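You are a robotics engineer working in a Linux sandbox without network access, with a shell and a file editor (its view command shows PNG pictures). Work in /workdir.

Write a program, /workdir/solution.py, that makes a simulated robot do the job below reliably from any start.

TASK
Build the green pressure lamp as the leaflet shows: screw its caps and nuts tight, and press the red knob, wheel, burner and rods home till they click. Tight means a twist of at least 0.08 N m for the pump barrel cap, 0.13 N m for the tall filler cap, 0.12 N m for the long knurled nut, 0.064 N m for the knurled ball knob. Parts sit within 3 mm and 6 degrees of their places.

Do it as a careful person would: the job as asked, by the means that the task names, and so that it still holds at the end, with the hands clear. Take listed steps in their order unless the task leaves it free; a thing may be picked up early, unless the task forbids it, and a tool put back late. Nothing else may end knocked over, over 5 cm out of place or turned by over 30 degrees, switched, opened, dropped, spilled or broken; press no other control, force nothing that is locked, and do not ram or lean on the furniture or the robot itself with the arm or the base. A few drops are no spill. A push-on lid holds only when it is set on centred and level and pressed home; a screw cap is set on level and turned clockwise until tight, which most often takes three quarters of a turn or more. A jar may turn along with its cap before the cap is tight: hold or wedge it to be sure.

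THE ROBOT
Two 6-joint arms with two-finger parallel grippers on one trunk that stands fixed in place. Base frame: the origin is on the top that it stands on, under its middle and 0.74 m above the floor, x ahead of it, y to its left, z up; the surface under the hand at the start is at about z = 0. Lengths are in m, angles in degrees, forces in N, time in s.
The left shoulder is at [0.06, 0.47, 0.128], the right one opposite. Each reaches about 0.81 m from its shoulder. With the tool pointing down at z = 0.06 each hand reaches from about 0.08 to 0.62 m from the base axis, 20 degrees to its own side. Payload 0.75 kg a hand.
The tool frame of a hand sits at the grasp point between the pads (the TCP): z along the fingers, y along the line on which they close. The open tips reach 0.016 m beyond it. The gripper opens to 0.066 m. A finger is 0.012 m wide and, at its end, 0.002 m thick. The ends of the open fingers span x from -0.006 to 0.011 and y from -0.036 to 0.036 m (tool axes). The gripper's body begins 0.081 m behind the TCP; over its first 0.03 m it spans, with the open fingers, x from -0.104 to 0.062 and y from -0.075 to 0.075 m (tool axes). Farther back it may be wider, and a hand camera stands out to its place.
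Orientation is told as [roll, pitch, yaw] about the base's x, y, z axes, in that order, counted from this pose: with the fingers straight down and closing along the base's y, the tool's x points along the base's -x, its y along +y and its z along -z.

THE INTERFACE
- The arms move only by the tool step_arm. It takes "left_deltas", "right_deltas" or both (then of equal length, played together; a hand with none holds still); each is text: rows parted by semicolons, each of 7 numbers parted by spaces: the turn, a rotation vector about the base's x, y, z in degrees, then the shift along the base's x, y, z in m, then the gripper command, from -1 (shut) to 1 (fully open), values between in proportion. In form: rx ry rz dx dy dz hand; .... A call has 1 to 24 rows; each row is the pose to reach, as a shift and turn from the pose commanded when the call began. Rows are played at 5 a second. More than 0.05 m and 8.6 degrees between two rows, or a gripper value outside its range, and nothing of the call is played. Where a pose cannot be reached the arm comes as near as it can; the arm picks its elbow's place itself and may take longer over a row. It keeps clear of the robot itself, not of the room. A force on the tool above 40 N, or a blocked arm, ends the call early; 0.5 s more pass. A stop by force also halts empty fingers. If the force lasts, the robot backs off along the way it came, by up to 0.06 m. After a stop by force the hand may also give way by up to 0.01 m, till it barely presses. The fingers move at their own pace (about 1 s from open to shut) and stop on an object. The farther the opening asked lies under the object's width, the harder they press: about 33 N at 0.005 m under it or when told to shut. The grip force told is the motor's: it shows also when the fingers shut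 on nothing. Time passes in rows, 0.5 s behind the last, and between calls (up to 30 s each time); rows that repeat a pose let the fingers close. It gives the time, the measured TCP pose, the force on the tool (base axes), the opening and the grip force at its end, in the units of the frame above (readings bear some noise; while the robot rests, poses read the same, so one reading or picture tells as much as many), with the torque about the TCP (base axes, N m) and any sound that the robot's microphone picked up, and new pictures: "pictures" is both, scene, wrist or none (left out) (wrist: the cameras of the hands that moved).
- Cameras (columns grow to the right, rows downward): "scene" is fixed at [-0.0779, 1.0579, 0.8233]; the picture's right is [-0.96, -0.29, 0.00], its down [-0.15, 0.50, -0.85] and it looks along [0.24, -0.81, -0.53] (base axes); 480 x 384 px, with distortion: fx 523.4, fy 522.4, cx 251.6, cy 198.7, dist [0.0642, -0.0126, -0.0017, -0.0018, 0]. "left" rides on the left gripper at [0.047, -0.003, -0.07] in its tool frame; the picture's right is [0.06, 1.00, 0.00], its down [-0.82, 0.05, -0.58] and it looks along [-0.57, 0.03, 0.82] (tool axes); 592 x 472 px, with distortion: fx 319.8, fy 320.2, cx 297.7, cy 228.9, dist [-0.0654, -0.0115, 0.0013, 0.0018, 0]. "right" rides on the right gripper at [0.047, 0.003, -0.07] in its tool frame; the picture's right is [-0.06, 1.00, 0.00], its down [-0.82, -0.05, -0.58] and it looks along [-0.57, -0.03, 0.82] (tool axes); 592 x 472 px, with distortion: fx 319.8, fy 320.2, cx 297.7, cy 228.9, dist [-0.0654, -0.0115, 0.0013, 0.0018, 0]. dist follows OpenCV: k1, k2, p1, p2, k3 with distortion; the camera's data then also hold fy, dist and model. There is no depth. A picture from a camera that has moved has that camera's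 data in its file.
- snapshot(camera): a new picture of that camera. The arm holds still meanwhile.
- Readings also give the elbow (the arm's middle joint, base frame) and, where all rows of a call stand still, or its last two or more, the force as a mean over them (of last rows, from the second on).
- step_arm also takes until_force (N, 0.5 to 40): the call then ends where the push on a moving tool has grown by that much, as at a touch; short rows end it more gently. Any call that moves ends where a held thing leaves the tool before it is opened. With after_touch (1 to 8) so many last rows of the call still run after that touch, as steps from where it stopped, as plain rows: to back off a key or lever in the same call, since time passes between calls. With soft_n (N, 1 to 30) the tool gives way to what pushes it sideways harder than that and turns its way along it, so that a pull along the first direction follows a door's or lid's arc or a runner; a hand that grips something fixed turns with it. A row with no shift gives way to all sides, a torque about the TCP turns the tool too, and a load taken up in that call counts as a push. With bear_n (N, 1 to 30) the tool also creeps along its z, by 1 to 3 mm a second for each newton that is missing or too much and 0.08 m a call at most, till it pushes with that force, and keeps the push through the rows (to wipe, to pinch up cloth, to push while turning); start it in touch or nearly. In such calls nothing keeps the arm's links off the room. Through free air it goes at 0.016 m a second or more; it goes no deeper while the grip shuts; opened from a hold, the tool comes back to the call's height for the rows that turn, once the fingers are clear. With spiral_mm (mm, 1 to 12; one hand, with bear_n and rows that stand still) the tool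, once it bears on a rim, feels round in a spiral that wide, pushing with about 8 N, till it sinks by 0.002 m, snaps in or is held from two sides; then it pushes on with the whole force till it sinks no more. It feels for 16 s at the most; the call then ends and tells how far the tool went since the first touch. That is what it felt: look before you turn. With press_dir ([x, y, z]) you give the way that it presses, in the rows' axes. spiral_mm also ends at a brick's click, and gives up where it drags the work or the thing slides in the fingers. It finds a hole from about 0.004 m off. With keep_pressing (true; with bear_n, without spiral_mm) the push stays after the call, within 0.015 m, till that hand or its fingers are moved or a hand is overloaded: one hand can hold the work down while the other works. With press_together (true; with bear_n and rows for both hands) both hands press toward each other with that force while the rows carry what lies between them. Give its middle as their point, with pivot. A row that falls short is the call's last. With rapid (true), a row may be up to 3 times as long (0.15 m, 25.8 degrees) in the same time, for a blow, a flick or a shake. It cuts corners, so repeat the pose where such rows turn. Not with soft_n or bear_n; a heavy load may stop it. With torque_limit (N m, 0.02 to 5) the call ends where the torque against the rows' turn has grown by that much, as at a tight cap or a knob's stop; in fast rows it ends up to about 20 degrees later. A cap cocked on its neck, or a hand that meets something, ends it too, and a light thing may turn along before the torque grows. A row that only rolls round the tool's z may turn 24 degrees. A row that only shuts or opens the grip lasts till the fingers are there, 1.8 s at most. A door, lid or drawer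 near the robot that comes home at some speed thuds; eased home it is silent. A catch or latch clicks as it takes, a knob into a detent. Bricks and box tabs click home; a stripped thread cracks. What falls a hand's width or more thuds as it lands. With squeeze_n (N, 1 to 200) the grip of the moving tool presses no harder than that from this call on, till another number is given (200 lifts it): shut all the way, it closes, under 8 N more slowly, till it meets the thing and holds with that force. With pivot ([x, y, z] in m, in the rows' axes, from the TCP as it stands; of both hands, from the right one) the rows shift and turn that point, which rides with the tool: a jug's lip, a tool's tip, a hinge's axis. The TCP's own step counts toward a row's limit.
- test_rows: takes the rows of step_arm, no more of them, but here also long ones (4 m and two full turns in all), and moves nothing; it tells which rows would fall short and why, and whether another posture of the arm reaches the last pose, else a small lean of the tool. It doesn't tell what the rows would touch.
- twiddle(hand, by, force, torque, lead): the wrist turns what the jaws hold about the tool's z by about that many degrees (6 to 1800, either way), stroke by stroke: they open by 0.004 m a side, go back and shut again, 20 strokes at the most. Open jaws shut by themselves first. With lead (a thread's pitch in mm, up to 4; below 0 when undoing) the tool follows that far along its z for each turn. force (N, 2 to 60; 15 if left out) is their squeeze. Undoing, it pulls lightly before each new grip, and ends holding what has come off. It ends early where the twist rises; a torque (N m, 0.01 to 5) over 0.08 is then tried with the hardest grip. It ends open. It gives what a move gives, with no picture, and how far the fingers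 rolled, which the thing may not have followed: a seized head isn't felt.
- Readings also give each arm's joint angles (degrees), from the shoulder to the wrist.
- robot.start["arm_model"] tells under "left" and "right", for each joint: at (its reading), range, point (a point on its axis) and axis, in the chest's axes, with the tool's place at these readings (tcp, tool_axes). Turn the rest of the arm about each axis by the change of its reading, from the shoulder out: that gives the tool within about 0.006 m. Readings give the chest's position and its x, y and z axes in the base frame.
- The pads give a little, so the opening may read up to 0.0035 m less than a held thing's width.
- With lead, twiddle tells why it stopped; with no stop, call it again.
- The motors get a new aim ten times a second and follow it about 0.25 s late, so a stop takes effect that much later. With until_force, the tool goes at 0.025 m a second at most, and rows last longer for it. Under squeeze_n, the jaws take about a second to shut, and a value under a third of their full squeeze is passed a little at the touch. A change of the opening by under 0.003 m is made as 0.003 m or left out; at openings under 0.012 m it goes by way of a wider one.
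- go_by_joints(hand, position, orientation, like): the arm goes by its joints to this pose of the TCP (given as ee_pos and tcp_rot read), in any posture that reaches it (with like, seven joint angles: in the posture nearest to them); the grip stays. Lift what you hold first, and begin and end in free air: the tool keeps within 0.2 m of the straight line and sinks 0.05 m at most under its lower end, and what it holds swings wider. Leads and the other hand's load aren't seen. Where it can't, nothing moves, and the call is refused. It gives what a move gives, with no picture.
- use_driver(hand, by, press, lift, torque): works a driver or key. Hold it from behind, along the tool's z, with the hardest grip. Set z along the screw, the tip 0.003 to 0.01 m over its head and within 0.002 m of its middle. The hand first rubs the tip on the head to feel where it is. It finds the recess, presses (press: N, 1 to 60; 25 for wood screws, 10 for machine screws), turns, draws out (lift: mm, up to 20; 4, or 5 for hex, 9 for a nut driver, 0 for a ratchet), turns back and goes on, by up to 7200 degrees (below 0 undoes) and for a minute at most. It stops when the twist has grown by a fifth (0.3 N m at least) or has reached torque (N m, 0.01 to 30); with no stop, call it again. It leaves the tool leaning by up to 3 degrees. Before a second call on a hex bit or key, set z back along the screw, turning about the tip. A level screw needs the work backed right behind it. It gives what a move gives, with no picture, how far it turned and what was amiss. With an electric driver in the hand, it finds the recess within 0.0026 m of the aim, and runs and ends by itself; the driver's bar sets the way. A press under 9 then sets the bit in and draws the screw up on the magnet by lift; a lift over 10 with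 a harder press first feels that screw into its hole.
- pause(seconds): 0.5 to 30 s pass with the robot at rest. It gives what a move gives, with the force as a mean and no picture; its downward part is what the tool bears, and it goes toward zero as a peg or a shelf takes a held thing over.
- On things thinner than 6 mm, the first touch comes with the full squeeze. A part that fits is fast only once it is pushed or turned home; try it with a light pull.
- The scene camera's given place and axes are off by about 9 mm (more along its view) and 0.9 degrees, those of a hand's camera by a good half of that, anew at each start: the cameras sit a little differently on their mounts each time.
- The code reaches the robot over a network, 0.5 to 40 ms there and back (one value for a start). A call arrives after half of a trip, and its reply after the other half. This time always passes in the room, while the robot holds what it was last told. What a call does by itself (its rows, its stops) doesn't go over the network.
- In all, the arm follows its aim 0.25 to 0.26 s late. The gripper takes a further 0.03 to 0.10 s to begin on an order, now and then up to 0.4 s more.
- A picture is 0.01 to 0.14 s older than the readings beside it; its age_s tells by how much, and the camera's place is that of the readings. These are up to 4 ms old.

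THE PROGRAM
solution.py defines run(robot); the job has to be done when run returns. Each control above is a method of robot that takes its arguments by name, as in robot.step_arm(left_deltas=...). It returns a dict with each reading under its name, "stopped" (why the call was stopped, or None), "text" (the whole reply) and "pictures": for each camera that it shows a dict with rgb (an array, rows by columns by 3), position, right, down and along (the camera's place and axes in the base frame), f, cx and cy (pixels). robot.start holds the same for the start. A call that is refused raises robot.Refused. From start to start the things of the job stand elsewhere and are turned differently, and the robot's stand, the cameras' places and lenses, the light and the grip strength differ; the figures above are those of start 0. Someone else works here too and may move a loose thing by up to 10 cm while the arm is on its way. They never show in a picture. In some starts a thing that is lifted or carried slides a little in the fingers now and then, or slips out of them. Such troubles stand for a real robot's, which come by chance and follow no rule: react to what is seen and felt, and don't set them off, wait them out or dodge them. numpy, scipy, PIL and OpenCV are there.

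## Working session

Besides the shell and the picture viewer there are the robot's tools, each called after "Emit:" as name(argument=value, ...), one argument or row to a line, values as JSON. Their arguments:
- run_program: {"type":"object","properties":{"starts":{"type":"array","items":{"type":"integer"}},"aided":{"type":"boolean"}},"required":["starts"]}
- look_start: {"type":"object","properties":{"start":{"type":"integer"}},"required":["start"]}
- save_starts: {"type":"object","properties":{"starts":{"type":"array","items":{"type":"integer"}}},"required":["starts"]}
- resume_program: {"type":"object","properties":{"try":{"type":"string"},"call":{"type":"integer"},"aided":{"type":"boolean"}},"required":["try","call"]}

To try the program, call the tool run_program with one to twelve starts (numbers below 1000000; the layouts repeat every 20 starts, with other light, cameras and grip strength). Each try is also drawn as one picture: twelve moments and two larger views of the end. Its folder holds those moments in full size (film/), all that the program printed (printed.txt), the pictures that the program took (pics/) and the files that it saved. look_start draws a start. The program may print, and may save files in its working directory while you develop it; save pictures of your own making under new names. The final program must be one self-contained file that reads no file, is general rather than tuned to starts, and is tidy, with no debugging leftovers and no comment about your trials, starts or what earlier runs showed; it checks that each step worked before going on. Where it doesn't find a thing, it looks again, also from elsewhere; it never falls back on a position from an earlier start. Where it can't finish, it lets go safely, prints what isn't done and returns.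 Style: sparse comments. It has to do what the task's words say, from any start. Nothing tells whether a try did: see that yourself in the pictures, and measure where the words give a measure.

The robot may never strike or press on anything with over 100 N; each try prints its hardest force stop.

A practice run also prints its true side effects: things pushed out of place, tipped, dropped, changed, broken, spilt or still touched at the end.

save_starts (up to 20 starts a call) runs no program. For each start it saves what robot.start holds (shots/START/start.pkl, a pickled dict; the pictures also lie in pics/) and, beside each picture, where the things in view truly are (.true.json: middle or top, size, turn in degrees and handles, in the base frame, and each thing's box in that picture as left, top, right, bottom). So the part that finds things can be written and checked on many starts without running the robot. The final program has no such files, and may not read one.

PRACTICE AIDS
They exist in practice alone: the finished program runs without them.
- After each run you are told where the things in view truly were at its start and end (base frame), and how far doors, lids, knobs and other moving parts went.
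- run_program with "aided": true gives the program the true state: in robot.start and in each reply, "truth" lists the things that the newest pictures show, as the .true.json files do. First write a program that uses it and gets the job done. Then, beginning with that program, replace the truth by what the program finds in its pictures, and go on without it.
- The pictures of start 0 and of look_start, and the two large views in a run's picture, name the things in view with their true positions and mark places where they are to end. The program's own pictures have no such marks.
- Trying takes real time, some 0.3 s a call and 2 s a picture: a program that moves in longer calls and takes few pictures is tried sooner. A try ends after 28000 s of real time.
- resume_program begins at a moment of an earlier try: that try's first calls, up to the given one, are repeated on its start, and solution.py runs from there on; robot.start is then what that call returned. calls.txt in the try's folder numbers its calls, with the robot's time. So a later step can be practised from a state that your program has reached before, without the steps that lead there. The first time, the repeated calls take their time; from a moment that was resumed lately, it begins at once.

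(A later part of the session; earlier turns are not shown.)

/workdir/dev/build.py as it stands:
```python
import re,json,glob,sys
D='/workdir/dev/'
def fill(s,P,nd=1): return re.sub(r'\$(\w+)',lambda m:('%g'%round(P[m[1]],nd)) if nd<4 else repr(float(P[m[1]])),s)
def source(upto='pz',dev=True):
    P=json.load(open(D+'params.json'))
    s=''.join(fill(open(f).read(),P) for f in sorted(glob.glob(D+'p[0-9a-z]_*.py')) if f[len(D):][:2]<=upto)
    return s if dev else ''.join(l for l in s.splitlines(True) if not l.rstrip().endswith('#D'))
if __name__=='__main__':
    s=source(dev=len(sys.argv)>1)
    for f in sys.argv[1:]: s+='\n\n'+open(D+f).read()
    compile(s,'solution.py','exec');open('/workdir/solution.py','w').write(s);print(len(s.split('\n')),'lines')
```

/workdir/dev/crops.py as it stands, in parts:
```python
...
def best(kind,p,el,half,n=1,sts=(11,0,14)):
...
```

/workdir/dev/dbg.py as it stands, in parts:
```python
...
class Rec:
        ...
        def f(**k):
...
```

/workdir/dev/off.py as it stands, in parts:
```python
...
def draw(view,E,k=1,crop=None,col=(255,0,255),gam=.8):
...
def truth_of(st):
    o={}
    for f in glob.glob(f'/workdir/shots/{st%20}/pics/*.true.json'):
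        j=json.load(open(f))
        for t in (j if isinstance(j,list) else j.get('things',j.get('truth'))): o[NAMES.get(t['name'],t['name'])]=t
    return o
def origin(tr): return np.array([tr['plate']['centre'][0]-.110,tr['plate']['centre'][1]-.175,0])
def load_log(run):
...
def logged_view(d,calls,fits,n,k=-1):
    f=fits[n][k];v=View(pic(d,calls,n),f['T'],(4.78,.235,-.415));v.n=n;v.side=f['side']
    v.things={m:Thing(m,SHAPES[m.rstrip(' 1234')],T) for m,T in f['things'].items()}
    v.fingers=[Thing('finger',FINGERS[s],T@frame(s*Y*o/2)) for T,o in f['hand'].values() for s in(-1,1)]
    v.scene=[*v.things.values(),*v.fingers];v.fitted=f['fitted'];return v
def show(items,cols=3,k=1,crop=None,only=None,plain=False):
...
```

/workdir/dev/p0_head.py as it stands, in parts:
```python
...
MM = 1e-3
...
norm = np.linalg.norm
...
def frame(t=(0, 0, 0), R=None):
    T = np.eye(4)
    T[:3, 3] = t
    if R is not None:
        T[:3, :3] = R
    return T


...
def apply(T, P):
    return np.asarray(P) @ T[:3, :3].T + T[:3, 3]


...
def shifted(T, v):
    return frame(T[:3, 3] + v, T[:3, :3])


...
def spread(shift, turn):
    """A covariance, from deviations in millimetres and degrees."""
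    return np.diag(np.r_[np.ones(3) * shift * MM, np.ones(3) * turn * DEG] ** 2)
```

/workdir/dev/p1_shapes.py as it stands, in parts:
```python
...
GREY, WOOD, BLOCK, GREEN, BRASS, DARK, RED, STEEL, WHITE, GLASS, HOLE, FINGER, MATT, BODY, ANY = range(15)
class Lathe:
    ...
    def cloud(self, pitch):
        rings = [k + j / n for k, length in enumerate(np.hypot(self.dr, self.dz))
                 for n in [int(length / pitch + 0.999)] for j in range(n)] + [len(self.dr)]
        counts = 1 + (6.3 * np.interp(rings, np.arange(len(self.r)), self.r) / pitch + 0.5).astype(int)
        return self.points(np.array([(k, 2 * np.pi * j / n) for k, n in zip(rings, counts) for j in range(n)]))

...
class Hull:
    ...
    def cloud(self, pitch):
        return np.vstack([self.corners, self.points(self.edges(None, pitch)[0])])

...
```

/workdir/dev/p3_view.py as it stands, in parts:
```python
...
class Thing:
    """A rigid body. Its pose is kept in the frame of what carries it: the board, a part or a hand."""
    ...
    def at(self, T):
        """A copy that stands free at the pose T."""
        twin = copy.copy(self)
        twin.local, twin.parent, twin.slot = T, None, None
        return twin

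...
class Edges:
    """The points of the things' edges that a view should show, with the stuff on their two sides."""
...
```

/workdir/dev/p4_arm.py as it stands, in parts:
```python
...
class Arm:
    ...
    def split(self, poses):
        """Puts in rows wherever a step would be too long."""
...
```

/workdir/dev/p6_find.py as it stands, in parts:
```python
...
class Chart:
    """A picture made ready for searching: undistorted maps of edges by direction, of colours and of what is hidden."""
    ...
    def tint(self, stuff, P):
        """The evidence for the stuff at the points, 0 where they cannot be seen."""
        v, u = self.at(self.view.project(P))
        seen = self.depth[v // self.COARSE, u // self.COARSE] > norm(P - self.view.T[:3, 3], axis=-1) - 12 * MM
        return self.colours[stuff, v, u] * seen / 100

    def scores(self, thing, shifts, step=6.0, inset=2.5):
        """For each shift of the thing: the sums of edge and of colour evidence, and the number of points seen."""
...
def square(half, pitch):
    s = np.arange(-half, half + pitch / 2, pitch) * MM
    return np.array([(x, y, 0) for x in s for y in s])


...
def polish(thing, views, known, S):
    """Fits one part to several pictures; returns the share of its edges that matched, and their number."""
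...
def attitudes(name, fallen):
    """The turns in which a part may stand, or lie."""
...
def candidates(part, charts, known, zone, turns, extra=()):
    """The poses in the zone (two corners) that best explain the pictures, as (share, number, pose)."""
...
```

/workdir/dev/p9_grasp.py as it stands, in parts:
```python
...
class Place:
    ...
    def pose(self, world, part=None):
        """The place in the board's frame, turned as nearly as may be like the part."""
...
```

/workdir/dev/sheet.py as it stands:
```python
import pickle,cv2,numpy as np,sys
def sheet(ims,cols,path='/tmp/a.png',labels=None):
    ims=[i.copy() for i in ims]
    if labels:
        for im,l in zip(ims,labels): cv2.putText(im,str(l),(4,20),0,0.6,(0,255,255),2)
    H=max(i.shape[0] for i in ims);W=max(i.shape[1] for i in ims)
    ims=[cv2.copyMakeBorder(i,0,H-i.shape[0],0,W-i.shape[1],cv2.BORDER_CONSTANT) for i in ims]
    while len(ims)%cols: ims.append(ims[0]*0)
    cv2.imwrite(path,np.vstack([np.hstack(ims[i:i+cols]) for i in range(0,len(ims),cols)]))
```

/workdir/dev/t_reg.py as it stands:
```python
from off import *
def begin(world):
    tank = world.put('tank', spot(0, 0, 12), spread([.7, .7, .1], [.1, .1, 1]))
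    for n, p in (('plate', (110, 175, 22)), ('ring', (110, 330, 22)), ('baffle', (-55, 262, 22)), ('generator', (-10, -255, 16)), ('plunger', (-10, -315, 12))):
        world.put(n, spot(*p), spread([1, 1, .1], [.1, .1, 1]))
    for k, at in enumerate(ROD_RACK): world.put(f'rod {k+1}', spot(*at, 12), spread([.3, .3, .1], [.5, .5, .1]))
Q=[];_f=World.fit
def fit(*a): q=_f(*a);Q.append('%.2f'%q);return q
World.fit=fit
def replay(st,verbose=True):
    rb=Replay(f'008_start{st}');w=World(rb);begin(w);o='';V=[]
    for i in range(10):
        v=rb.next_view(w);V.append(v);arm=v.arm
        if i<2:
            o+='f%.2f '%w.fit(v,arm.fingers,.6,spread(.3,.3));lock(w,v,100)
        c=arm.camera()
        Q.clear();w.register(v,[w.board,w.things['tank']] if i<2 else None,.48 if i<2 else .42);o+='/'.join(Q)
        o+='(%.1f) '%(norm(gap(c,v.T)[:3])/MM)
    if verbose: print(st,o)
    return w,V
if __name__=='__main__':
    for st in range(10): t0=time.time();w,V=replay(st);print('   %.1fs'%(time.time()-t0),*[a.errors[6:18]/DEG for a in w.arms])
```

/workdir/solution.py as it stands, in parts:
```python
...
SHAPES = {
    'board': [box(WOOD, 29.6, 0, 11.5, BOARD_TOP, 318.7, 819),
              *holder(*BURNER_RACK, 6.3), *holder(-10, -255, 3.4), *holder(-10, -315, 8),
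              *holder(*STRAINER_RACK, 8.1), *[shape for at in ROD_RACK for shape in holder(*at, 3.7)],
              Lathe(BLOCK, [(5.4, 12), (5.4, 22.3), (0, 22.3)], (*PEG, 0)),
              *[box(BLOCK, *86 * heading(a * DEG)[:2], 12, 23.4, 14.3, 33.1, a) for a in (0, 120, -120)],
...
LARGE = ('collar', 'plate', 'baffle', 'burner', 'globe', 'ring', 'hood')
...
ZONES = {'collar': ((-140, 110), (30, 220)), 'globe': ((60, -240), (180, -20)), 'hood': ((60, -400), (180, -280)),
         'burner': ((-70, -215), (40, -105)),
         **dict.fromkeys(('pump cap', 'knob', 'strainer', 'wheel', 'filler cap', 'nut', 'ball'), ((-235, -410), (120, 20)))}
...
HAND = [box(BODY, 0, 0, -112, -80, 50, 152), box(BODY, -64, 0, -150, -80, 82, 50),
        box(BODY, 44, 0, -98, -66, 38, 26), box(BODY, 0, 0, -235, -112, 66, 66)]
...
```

View /workdir/runs/012_start21/film.png

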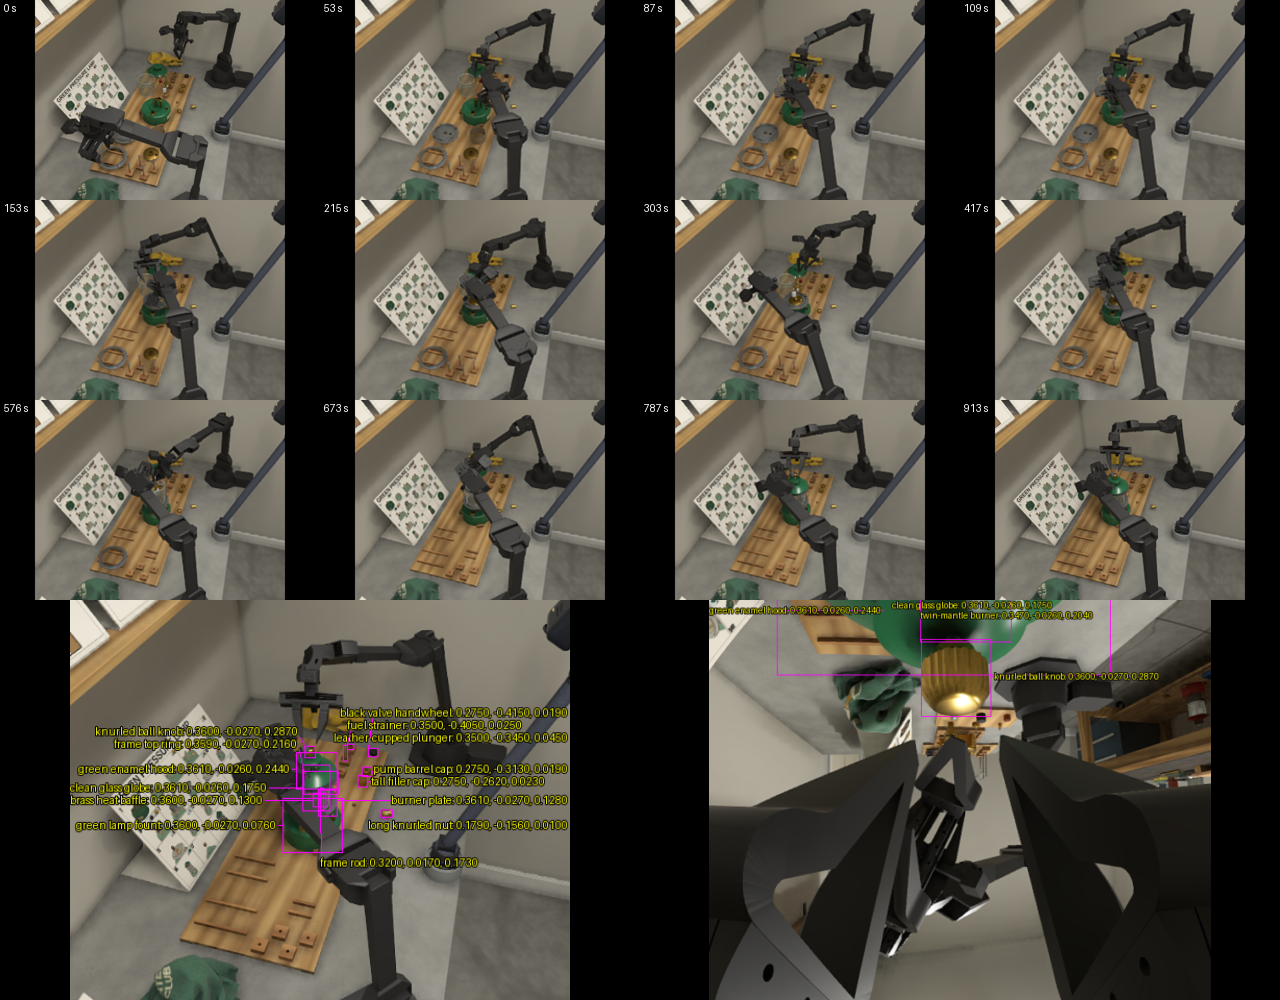

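```bash
cd /workdir/runs; for s in 28 21; do echo == $s; grep -v -E '  fit|creep|watch' 012_start$s/out.txt | cut -c1-170 | awk '/STEP rod/{p=1} /STEP globe/{p=0} p' | grep -E 'STEP|press|down|observe|gripped' | awk '/down/{p=1} /STEP/{p=0;print} p' | awk '!/press (6|12|18|24|30|36|42) /'; done; cat 012_start21/printed.txt | tail -5; ls 012_start21
```

```text
== 28
312/286 STEP rod 1
357/333    down (44.1 -42.8 124.7|-1.0 -1.4 2.0) short 3.6 [ 7.9 -7.   9.5]
360/333    observe rod 1 True (43.4 -42.7 126.4|-0.7 -1.5 2.0) local (57.0 1.4 55.0|-111.4 -85.7 53.6)
361/334      press 3 (43.7 -41.8 125.9|-0.4 -1.7 1.9) [ 1.3 -1.6  8.8] [0.04 0.21 0.45 0.83 0.07 0.04] []
363/336      press 9 (48.4 -36.2 121.1|1.3 -3.4 1.7) [ 0.2 -4.1 17.3] [0.12 1.18 0.87 2.56 0.66 0.11] []
367/337    observe rod 1 True (44.8 -41.7 127.0|-4.3 -0.2 -0.1) local (40.7 -1.8 59.7|-116.3 -89.9 43.0)
372/341    observe rod 1 True (45.0 -40.9 126.4|-1.1 0.9 -0.2) local (44.2 -41.3 114.3|-1.1 0.8 -1.6)
372/341 STEP rod 2
420/395    down (-39.9 -44.9 124.4|-0.9 -0.5 61.7) short 3.1 [  3.5 -11.2  12.1]
423/395    observe rod 2 True (-39.7 -44.7 125.7|-0.8 -0.5 61.7) local (-21.3 -0.4 75.0|-99.1 129.3 -17.4)
424/396      press 3 (-39.9 -44.4 125.9|-0.7 -0.5 61.7) [1.2 1.1 4.3] [-0.    0.11  0.37 -0.29  0.08 -0.05] []
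426/398      press 9 (-42.7 -44.2 123.8|-0.3 -0.1 61.5) [ 2.3 -7.6 17.4] [ 0.06  0.93  0.5  -0.86  0.69 -0.13] []
428/399      press 15 (-47.0 -43.6 122.7|0.4 0.6 60.9) [ 2.8 -6.3 21.6] [ 0.02  1.66  0.99 -1.52  1.04 -0.2 ] []
430/401      press 21 (-54.3 -36.8 120.8|2.7 1.6 60.4) [ 2.4  0.8 23.7] [-0.1   2.31  1.52 -1.52  0.72 -0.39] []
432/402      press 27 (-60.3 -28.8 114.7|5.2 2.4 60.4) [ 3.1 -2.1 25.1] [-0.24  2.86  1.5  -1.71  0.67 -0.08] []
435/403    observe rod 2 True (-43.2 -42.8 119.8|-10.0 -2.2 61.0) local (1.8 -0.6 77.2|-106.5 139.7 -4.1)
440/406    observe rod 2 True (-44.9 -41.4 125.4|-5.9 6.1 60.6) local (-44.9 -40.7 113.1|-6.0 6.0 60.5)
440/406 STEP rod 3
483/448    down (42.4 41.4 123.5|-0.5 -0.3 60.6) short 2.3 [ 7.1 -6.4 21.1]
486/449    observe rod 3 True (41.4 48.3 125.3|4.3 -2.1 61.4) local (31.9 1.6 72.4|-144.3 -82.6 31.4)
487/450      press 3 (41.9 48.9 126.0|4.4 -2.2 61.4) [ 2.  -1.2  6.9] [ 0.01  0.11  0.42 -0.15  0.09 -0.01] []
489/452      press 9 (40.6 51.8 123.2|5.3 -2.3 61.4) [ 1.2 -1.4 13.1] [ 0.03  0.7   0.7  -0.21  0.55  0.04] []
491/453      press 15 (38.5 55.6 122.6|6.2 -2.3 61.4) [ 1.  -0.3 19.9] [ 0.04  1.48  1.14 -0.3   0.82 -0.01] []
493/455      press 21 (35.1 60.8 121.6|7.6 -2.2 61.4) [ 0.7  2.4 25.3] [ 0.03  2.2   1.54 -0.27  0.8  -0.04] []
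497/456    observe rod 3 True (39.0 49.8 122.3|-4.2 -1.2 61.0) local (12.8 0.8 72.9|-151.2 -86.9 14.5)
502/460    observe rod 3 True (43.4 42.5 124.8|4.7 -3.5 60.0) local (42.9 43.0 112.6|4.6 -3.6 61.0)
502/460 STEP rod 4
541/496    down (-42.1 41.7 124.2|-1.4 -0.6 59.7) short 2.8 [ 4.1 -7.   8.8]
544/496    observe rod 4 True (-41.6 43.2 125.1|-0.6 -1.6 59.7) local (-25.0 -0.2 76.0|-20.7 156.7 -3.9)
545/498      press 3 (-41.4 43.7 124.7|-0.6 -1.9 59.7) [ 1.  -1.8  7.4] [0.15 0.12 0.3  0.13 0.16 0.08] []
547/499      press 9 (-41.3 47.8 122.4|0.3 -3.0 59.3) [-3.6  5.7 11.3] [0.31 0.72 0.8  0.62 0.11 0.22] []
549/500      press 15 (-37.8 54.9 119.5|1.2 -5.1 58.7) [-2.6  1.2 20.3] [ 0.28  1.43  1.01  1.17  0.62 -0.03] []
551/502      press 21 (-32.8 68.8 115.3|3.2 -8.6 57.8) [-2.5  1.4 21. ] [0.28 2.   1.33 0.63 0.36 0.  ] []
554/503    observe rod 4 True (-41.6 42.4 123.9|-10.8 6.3 57.1) local (3.2 0.2 75.8|-23.2 176.1 -0.7)
559/506    observe rod 4 True (-41.3 41.1 126.7|-5.7 3.0 57.2) local (-41.3 41.8 114.3|-5.8 2.9 57.3)
== 21
307/278 STEP rod 1
350/323    down (42.4 -43.5 123.7|1.1 0.0 147.6) short 2.6 [-0.6  1.5 10.2]
353/324    observe rod 1 True (42.0 -44.1 125.7|1.2 0.2 147.6) local (-58.4 0.2 42.6|76.2 99.1 44.5)
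354/325      press 3 (42.3 -43.4 124.4|1.2 -0.3 147.7) [ 5.  -5.  10.1] [ 0.05 -0.04  0.35  1.07  0.08  0.27] []
356/326      press 9 (44.0 -39.5 124.1|-1.1 -3.3 147.4) [ 0.2 -2.8 18.2] [0.34 1.39 0.71 2.81 0.45 0.37] []
358/328      press 15 (49.9 -29.5 121.8|-5.6 -10.1 146.5) [-2.9 -2.3 23.1] [0.46 2.13 1.47 4.3  0.53 0.76] []
362/330    observe rod 1 False (60.4 -3.2 74.7|-5.9 -21.6 144.2) local (-58.4 0.2 42.6|76.2 99.1 44.5)
367/332    observe rod 1 False (61.1 -4.3 77.5|-6.3 -21.4 144.2) local (61.7 -3.1 65.4|-6.2 -21.7 145.7)
367/332 STEP rod 2
418/383    down (-43.3 -41.0 124.8|-2.9 0.3 58.0) short 3.6 [ 2.  -8.2 11.5]
421/384    observe rod 2 True (-42.1 -41.9 125.7|-3.9 -0.1 57.9) local (46.7 0.2 64.1|-119.3 -92.1 42.3)
422/385      press 3 (-43.1 -41.9 125.1|-3.8 0.1 57.8) [ 2.  -6.8 11.9] [ 0.    0.1   0.22 -0.27  0.43 -0.12] []
424/386      press 9 (-46.4 -41.4 124.3|-3.4 0.7 57.7) [ 1.4 -6.2 15.7] [ 0.03  0.91  0.81 -1.03  0.94 -0.31] []
426/388      press 15 (-52.7 -36.8 122.8|-1.9 1.8 57.8) [ 3.9 -7.1 22.6] [-0.04  1.77  1.26 -1.69  1.24 -0.7 ] []
428/390      press 21 (-74.7 -16.2 76.3|7.2 4.7 59.1) [ 0.6 -1.4  1.2] [-0.01  0.    0.    0.03 -0.01 -0.03] []
431/390    observe rod 2 False (-74.1 -17.1 76.7|6.9 4.7 59.1) local (46.7 0.2 64.1|-119.3 -92.1 42.3)
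436/393    observe rod 2 False (-73.7 -17.3 77.6|6.7 4.7 59.2) local (-73.5 -18.7 65.3|6.7 4.6 60.1)
436/393 STEP rod 3
479/434    down (43.6 41.7 124.0|-1.6 0.3 58.4) short 3.0 [ 5.1 -5.4  8.3]
482/435    observe rod 3 True (43.5 41.8 125.4|-1.4 0.4 58.3) local (38.3 -0.3 72.4|-138.9 -81.0 36.7)
483/436      press 3 (43.8 43.5 123.3|-1.2 0.2 58.4) [ 5.2 -5.2 12. ] [-0.04  0.06 -0.   -0.09  0.4   0.1 ] []
485/437      press 9 (44.3 48.7 121.3|-0.5 0.1 58.8) [ 5.3 -3.7 15.8] [-0.04  0.83  0.67  0.12  0.77  0.4 ] []
487/439      press 15 (38.7 55.9 117.7|1.3 0.4 59.3) [ 4.1 -5.1 21.5] [0.02 1.71 0.77 0.58 1.34 0.46] []
489/440      press 21 (30.5 65.8 109.4|4.1 0.8 59.1) [ 2.4 -4.5 20.8] [0.14 2.03 1.16 0.93 1.04 0.19] []
492/441    observe rod 3 True (44.1 41.2 107.5|-14.1 0.5 59.7) local (14.1 0.3 87.3|-150.1 -86.7 16.6)
497/445    observe rod 3 True (42.6 41.6 108.1|-12.0 0.5 61.0) local (42.8 40.4 96.1|-12.0 0.4 60.6)
497/445 STEP rod 4
543/484    down (-41.8 41.7 124.0|-1.5 1.1 75.9) short 2.9 [ 2.5 -5.4 10.3]
546/485    observe rod 4 True (-41.7 41.7 126.9|-0.9 0.9 75.9) local (27.7 -0.4 74.8|-165.8 -44.8 30.2)
547/486      press 3 (-42.8 43.4 125.1|-0.2 0.8 75.8) [-3.4  5.5  2. ] [-0.01 -0.13  0.41  0.15 -0.32  0.01] []
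549/487      press 9 (-44.6 48.3 121.6|1.1 0.4 75.7) [ 1.  -2.6 13.9] [-0.01  0.7   0.61  0.43  0.33  0.03] []
551/489      press 15 (-47.3 57.0 117.8|2.8 -0.7 75.4) [-1.7 -0.9 21. ] [0.12 1.48 0.75 0.44 0.52 0.04] []
554/490    observe rod 4 True (-42.2 42.0 122.3|-9.4 3.4 75.0) local (10.6 0.4 76.5|-171.3 -46.7 13.0)
559/493    observe rod 4 True (-41.7 40.2 124.3|-9.7 3.4 74.7) local (-41.5 39.9 112.1|-9.7 3.3 74.3)
calls.txt
ck_105.8.pkl
ck_149.2.pkl
ck_193.2.pkl
ck_233.5.pkl
ck_277.9.pkl
ck_332.4.pkl
ck_35.4.pkl
ck_393.2.pkl
ck_444.8.pkl
ck_493.4.pkl
ck_585.9.pkl
ck_651.4.pkl
ck_716.4.pkl
ck_762.1.pkl
ck_912.6.pkl
film
film.png
log.pkl
out.txt
pics
printed.txt
solution.py
```

```bash
cd /workdir/dev; export OMP_NUM_THREADS=1; python - <<'E'
from off import *
show([('012_start22',[30,32]),('012_start24',[30,32])],4,3,('nut',(0,0,15),150),['nut'],True)
E
```

```text
(no output)
```

View /tmp/a.png

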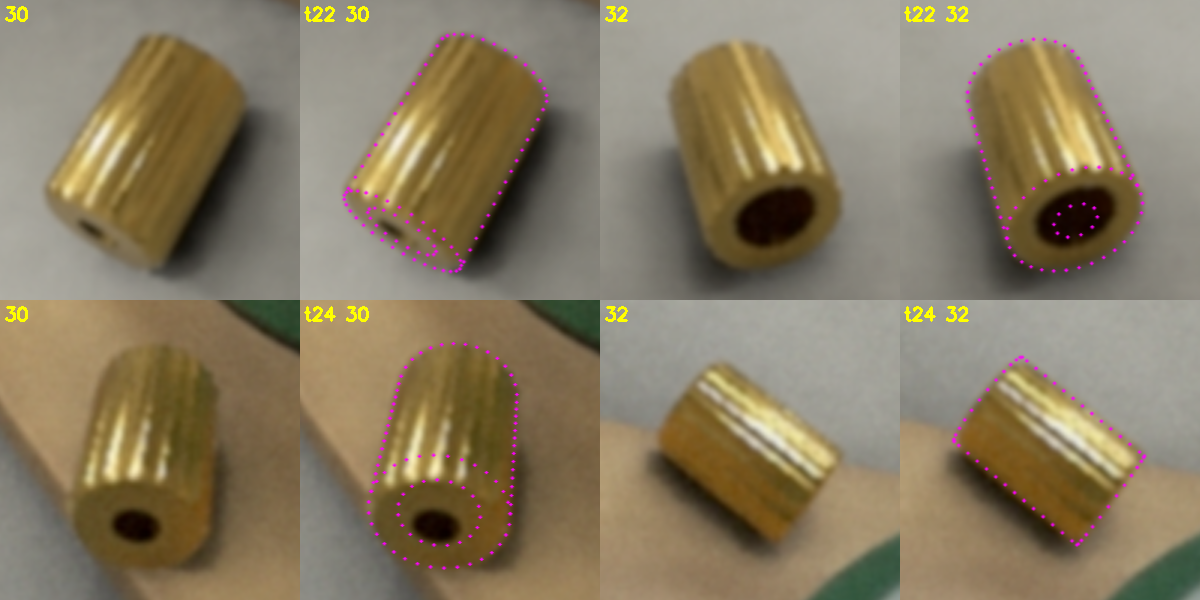

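```bash
cd /workdir/runs; for s in 20 22 27 28 21; do echo == $s; grep -B4 CHECKPOINT 012_start$s/out.txt | grep -E 'observe|  fit .*\[.[a-z]' | grep -v survey | awk '/fit/{f=$0} /observe/{n=split(f,a,"]"); print substr($0,index($0,"observe")+8,14), substr($0,index($0,"local")), a[2]}' | cut -c1-150; done; grep -h -A3 'left the tool' 011_start26/out.txt 010*/out.txt | cut -c1-150 | head -12
```

```text
== 20
plunger True ( local (0.1 -57.0 28.3|0.1 0.1 -59.9)  0.68 [20, 30
pump cap True  local (0.6 -57.4 73.0|0.5 0.1 -59.5)  0.42 [54, 110
== 22
strainer True  local (-0.4 58.5 67.1|0.6 -0.1 -30.3)  0.71 [64, 95
filler cap Tru local (-0.9 58.1 74.0|1.2 0.9 134.4)  0.50 [73, 113
== 27
plunger True ( local (0.9 -57.9 28.2|-0.1 -0.9 -45.0)  0.72 [20, 32
pump cap True  local (-0.3 -57.9 72.5|0.6 1.4 -1.0)  0.49 [66, 101
pump cap True  local (-1.1 -58.5 68.2|-1.7 -0.6 -0.9)  0.62 [23, 98
knob True (-2. local (-0.0 -57.5 86.3|1.7 0.1 -59.0)  0.52 [20, 85
== 28
collar True (0 local (0.3 -1.0 64.1|-0.2 0.0 75.9)  0.65 [224, 371
plate True (0. local (0.8 -0.5 110.1|0.1 -0.0 0.8)  0.49 [718, 665
baffle True (0 local (0.5 0.4 112.9|0.2 0.1 -1.4)  0.61 [183, 317
generator True local (-27.2 0.1 116.1|-0.0 -0.0 -45.6)  0.71 [75, 139
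burner True (0 local (0.4 1.3 113.5|0.9 -0.2 -2.0)  0.47 [419, 449
rod 1 True (45 local (44.2 -41.3 114.3|-1.1 0.8 -1.6)  0.74 [112, 137
rod 2 True (-4 local (-44.9 -40.7 113.1|-6.0 6.0 60.5)  0.47 [103, 114
rod 3 True (43 local (42.9 43.0 112.6|4.6 -3.6 61.0)  0.53 [79, 106
rod 4 True (-4 local (-41.3 41.8 114.3|-5.8 2.9 57.3)  0.74 [99, 128
globe True (0. local (0.7 -1.2 112.2|-0.0 -0.3 -60.2)  0.65 [366, 243
== 21
collar True (0 local (0.5 -0.6 63.9|-0.2 -0.2 60.5)  0.61 [225, 265
plate True (0. local (0.3 -0.8 110.6|0.2 -0.2 -0.1)  0.46 [701, 569
baffle True (0 local (0.5 0.3 113.1|0.1 0.3 -1.0)  0.56 [173, 279
generator True local (-27.1 -0.2 117.0|0.9 0.1 -30.5)  0.58 [75, 125
burner True (0 local (0.1 0.4 113.9|-0.1 0.1 0.3)  0.44 [349, 350
rod 1 False (6 local (61.7 -3.1 65.4|-6.2 -21.7 145.7)  0.22 [49, 5
rod 2 False (- local (-73.5 -18.7 65.3|6.7 4.6 60.1)  0.22 [108, 103
rod 3 True (42 local (42.8 40.4 96.1|-12.0 0.4 60.6)  0.39 [80, 107
rod 4 True (-4 local (-41.5 39.9 112.1|-9.7 3.3 74.3)  0.42 [87, 141
globe True (0. local (1.1 -1.1 113.0|-0.1 -0.0 -44.3)  0.61 [486, 246
ring True (1.0 local (0.4 -0.9 203.8|4.0 -4.0 -90.0)  0.45 [461, 503
hood True (1.5 local (0.9 0.6 206.2|0.1 -0.2 135.8)  0.62 [256, 277
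ball True (0.5 local (-0.1 0.4 265.6|0.4 1.3 -32.0)  0.54 [80, 105
ball True (0.7 local (0.9 0.7 263.4|0.2 -0.3 -31.9)  0.48 [81, 102
166/171    >> step_arm stopped in row 6 (left hand): the held thing left the tool; the commanded pose is now the measured one stopped in row 6 (left h
166/171 Traceback (most recent call last):
  File "solution.py", line 1678, in run
    try: f(REC)
--
95/106    >> step_arm stopped in row 5 (left hand): the held thing left the tool; the commanded pose is now the measured one stopped in row 5 (left ha
95/106 Traceback (most recent call last):
  File "solution.py", line 1641, in run
    try: f(REC)
```

```bash
cd /workdir/dev; export OMP_NUM_THREADS=1; cat t_find.py; python - <<'E'
from off import *
d,calls,fits=load_log('012_start27');print([n for n in calls if n<30 and calls[n][0]=='snapshot'])
show([('012_start27',[12,14,16]),('012_start20',[12,14,16])],3,1)
E
```

```text
from t_reg import *
ZONES={'hood':((70,-400),(175,-290)),'globe':((70,-230),(175,-30)),'collar':((-135,120),(10,190)),'burner':((-70,-215),(40,-100)),'knob':((-115,-405),(110,-200)),'wheel':((-115,-405),(110,-200)),
'filler cap':((-115,-405),(110,-200)),'pump cap':((-115,-405),(110,-200)),'strainer':((-115,-405),(110,-200)),'nut':((-215,-310),(-105,-20)),'ball':((-215,-200),(-105,-20))}
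USE={'hood':(6,7,8),'globe':(0,1,8,9),'collar':(1,2,3),'burner':(4,5,9),'nut':(4,5,6),'ball':(4,5)}
for st in eval(sys.argv[1]):
    w,V=replay(st,False);tr=truth_of(st);org=origin(tr);known=list(w.things.values());t0=time.time()
    C=[Chart(v,known) for v in V];print('start',st,'charts %.1f'%(time.time()-t0))
    for n,z in ZONES.items():
        t0=time.time();part=w.kit[n]
        F=candidates(part,[C[i] for i in USE.get(n,(6,7,8))],known,z,attitudes(n,False),[spot(*BURNER_RACK,15)] if n=='burner' else [spot(*STRAINER_RACK,14)] if n=='strainer' else [])
        mid=(part.cloud.min(0)+part.cloud.max(0))/2*Z;c=np.array(tr[n]['centre'])-org if n in tr else np.array([-.15,-.1,.011])
        print('  %-10s %.1fs'%(n,time.time()-t0),' '.join('%.2f/%d[%.0f]'%(q,m,norm(apply(T,mid)-c)/MM) for q,m,T in F[:4]),'tilt %.0f'%(np.arccos(F[0][2][2,2])/DEG) if F else '')
[3, 6, 8, 10, 12, 14, 16, 18, 20, 22, 24, 26, 28]
```

View /tmp/a.png

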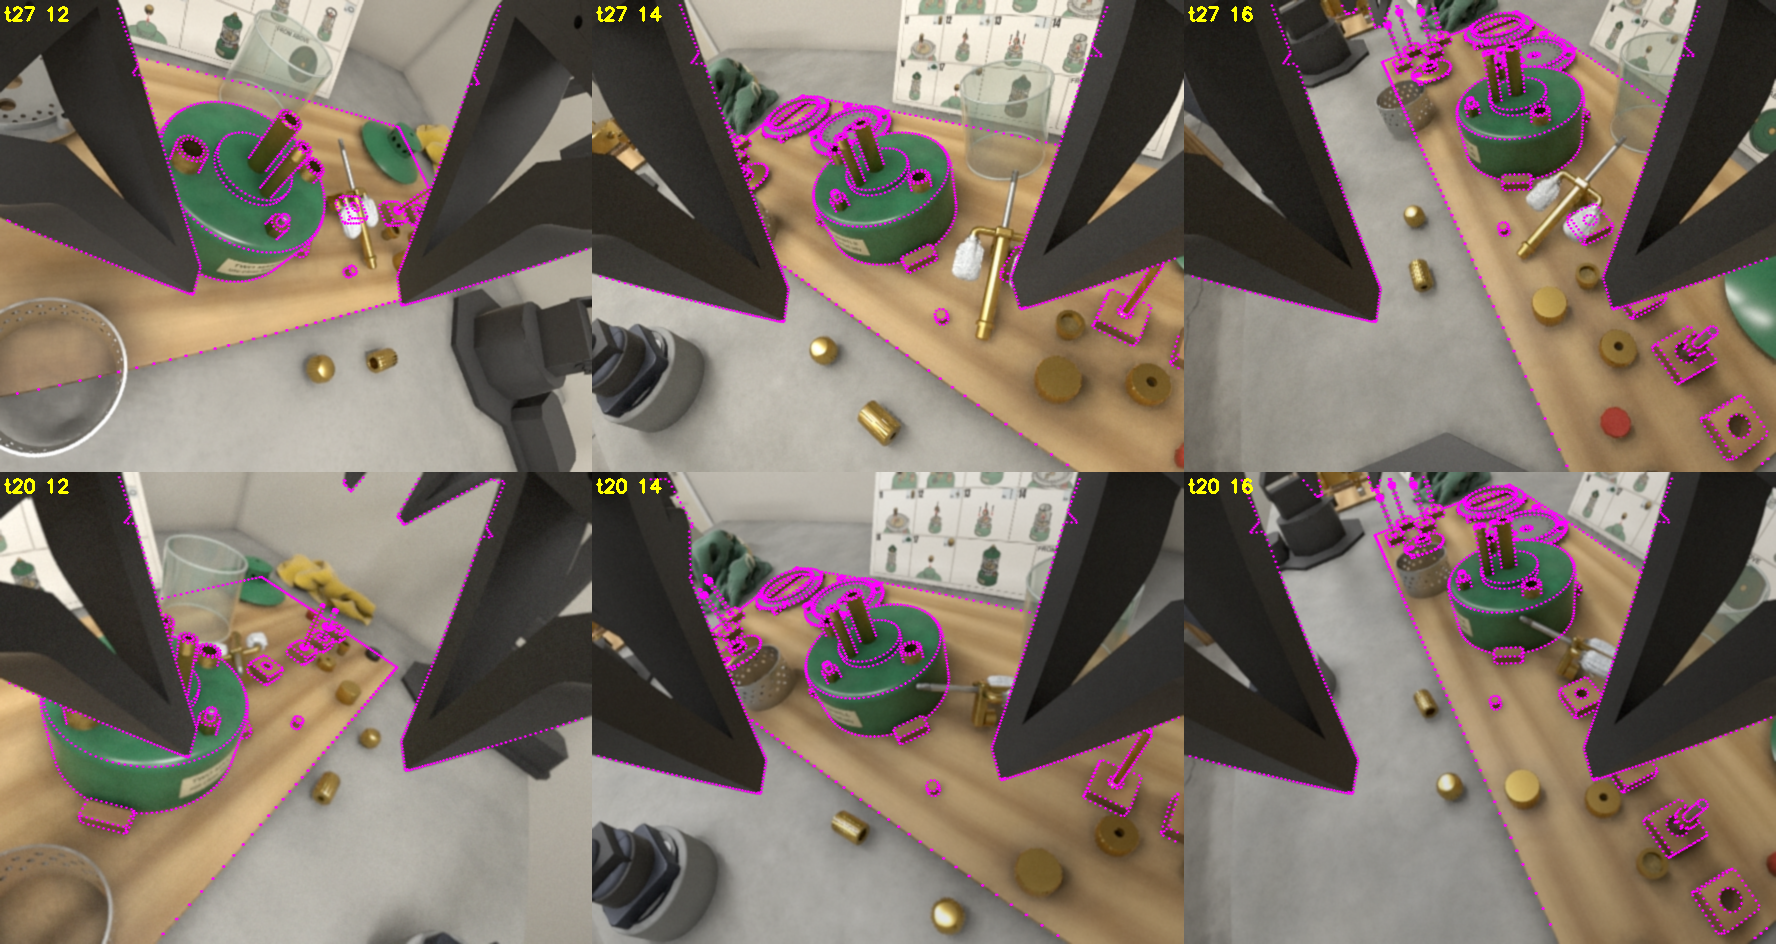

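```bash
cd /workdir/dev; export OMP_NUM_THREADS=1; cat > t_find.py <<'E'
from off import *
def survey_views(run,ns=None):
    d,calls,fits=load_log(run);V=[]
    for n in ns or [n for n in calls if n<=28 and n in fits]:
        v=logged_view(d,calls,fits,n);f=fits[n][-1]
        T=f['hand']['right' if f['side']=='left' else 'left'][0]
        v.hands=v.fingers+[Thing('hand',HAND,T)];V.append(v)
    return V
if __name__=='__main__':
  for run in sys.argv[2:]:
    V=survey_views(run);known=list(V[-1].things.values());C=[Chart(v,known) for v in V];st=int(run.split('start')[1]);tr=truth_of(st);org=origin(tr)
    for n in sys.argv[1].split(','):
        t0=time.time();part=Thing(n,SHAPES[n]);z=ZONES[n];middle=np.r_[np.mean(z,0)*MM,0]
        near=sorted(C,key=lambda chart: norm(chart.view.T[:3, 3] + 0.2 * chart.view.T[:3, 2] - middle))[:4 if n in LARGE else 9]
        F=candidates(part,near,known,z,attitudes(n,False))
        mid=(part.cloud.min(0)+part.cloud.max(0))/2*Z
        print(run,'%-6s %.1fs'%(n,time.time()-t0),' '.join('%.2f/%d%s'%(q,m,(apply(T,mid)[:2]/MM).round().astype(int)) for q,m,T in F[:5]),'true',((np.array(tr[n]['centre'])-org)/MM).round() if n in tr else '')
E
python t_find.py nut,ball 012_start20 012_start27 012_start22 012_start21
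```

```text
012_start20 nut    2.1s 0.31/183[-166 -196] 0.30/265[ -45 -272] 0.29/308[  10 -129] 0.27/271[-102 -233] 0.00/0[-56   3] true [-156.  -85.   11.]
012_start20 ball   0.4s 0.61/151[-163 -195] 0.37/194[ -43 -331] 0.31/205[ -46 -270] 0.27/245[   5 -131] 0.22/216[-100 -230] true 
012_start27 nut    1.5s 0.39/313[   1 -134] 0.35/216[   5 -150] 0.29/237[ -51 -290] 0.28/261[ -38 -231] 0.25/266[ -85 -230] true [-187. -137.   11.]
012_start27 ball   0.3s 0.34/188[ -53 -288] 0.33/222[ -39 -225] 0.30/201[   3 -144] 0.25/177[ -72 -172] 0.20/214[ -82 -230] true 
012_start22 nut    1.6s 0.52/208[-166 -158] 0.27/126[-145 -284] 0.25/281[ -70 -237] 0.21/305[  44 -260] 0.17/284[  60 -265] true [-167. -158.   11.]
012_start22 ball   0.4s 0.57/122[-144 -283] 0.40/140[  12 -353] 0.33/250[  48 -256] 0.22/218[ -30 -120] 0.20/230[ -67 -236] true 
012_start21 nut    1.3s 0.52/167[-180 -127] 0.27/269[ -85 -231] 0.25/313[-114  -49] 0.24/228[ -83 -280] 0.14/223[ -71 -295] true [-181. -126.   10.]
012_start21 ball   0.3s 0.65/253[-116  -55] 0.48/91[ -10 -376] 0.31/162[ -85 -283] 0.21/214[ -88 -237] 0.20/227[ -86 -229] true 
```

```bash
cd /workdir/dev; export OMP_NUM_THREADS=1; cat > v5.py <<'E'
from t_find import *
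ims=[];lab=[]
for run,n,c,yaw in(('012_start20','nut',(-156,-85),6),('012_start27','nut',(-187,-137),178),('012_start27','ball',(-180,-65),0)):
    V=survey_views(run);known=list(V[-1].things.values());C=[Chart(v,known) for v in V]
    part=Thing(n,SHAPES[n]);mid=(part.cloud.min(0)+part.cloud.max(0))/2*Z;best=[]
    for R in attitudes(n,False):
        centre=np.r_[np.array(c)*MM,((mid-part.cloud)@R[2]).max()];sh=square(30,3);th=part.at(frame(centre-R@mid,R))
        S=[ch.scores(th,sh) for ch in C];e,co,s=sum(S);sc=(e+.25*co)/(s+.3*s.max()+20);k=sc.argmax();best.append((sc[k],k,R,th,[x[:,k] for x in S],centre+sh[k]))
    sc,k,R,th,S,ce=max(best,key=lambda b:b[0]);print(run,n,sc,ce/MM,[(v.n,*x.round(0).astype(int).tolist()) for v,x in zip(V,S) if x[2]])
    print(' tint',[round(float(ch.tint(BRASS,ce+4*MM*np.array([X,-X,Y,-Y])).mean()),2) for ch in C])
    th=part.at(shifted(th.local,sh[k]));print(polish(th,V,known,spread([3,3,2],[3,3,8])),pose(th.T))
    for v,x in zip(V,S):
        if x[2]>5: ims.append(draw(v,Edges(v,[th],[th,*known,*v.hands],3.5),4,(ce,100)));lab.append(v.n)
sheet(ims,8,labels=lab)
E
python v5.py
```

```text
012_start20 nut 0.2506015258215962 [-156.   -85.    10.3] [(3, 16, 7, 33), (8, 13, 16, 27), (12, 17, 3, 35), (14, 19, 2, 37), (16, 20, 3, 33), (18, 5, -2, 11), (20, 0, -3, 3), (22, 2, -36, 21), (24, 3, -38, 25), (26, 2, 4, 7), (28, 0, -3, 3)]
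 tint [-0.25, 0.0, -0.11, 0.0, 0.12, -0.78, -0.5, 0.5, 0.0, 0.0, -1.0, 0.0, 0.0]
(np.float64(0.5773706450353421), 271) (-154.1 -100.3 11.0|-73.8 66.7 73.3)
012_start27 nut 0.23804705495228695 [-187.  -137.    10.3] [(3, 17, 4, 31), (12, 19, 11, 33), (14, 20, -9, 39), (16, 19, 8, 35), (18, 10, -14, 23), (22, 1, -50, 35), (24, 1, -9, 9)]
 tint [-0.06, 0.0, 0.0, 0.0, 0.16, -0.67, -0.44, 0.0, 0.0, -1.0, 0.0, 0.0, 0.0]
(np.float64(0.5491604460067339), 228) (-187.4 -152.1 10.2|-66.9 69.9 67.7)
012_start27 ball 0.22334357923497267 [-171.    -53.     11.15] [(3, 14, 18, 25), (8, 13, 10, 25), (12, 14, 14, 26), (14, 15, 2, 24), (16, 16, 2, 25), (18, 8, -3, 11), (20, 0, -25, 17), (24, 0, -24, 19), (26, 0, -32, 22), (28, 0, -20, 11)]
 tint [0.11, 0.0, 0.08, 0.0, 0.09, 0.0, 0.2, 0.0, -1.0, 0.0, -1.0, -1.0, -0.25]
(np.float64(0.6461922447882114), 215) (-172.0 -53.4 0.3|1.5 0.4 0.0)
```

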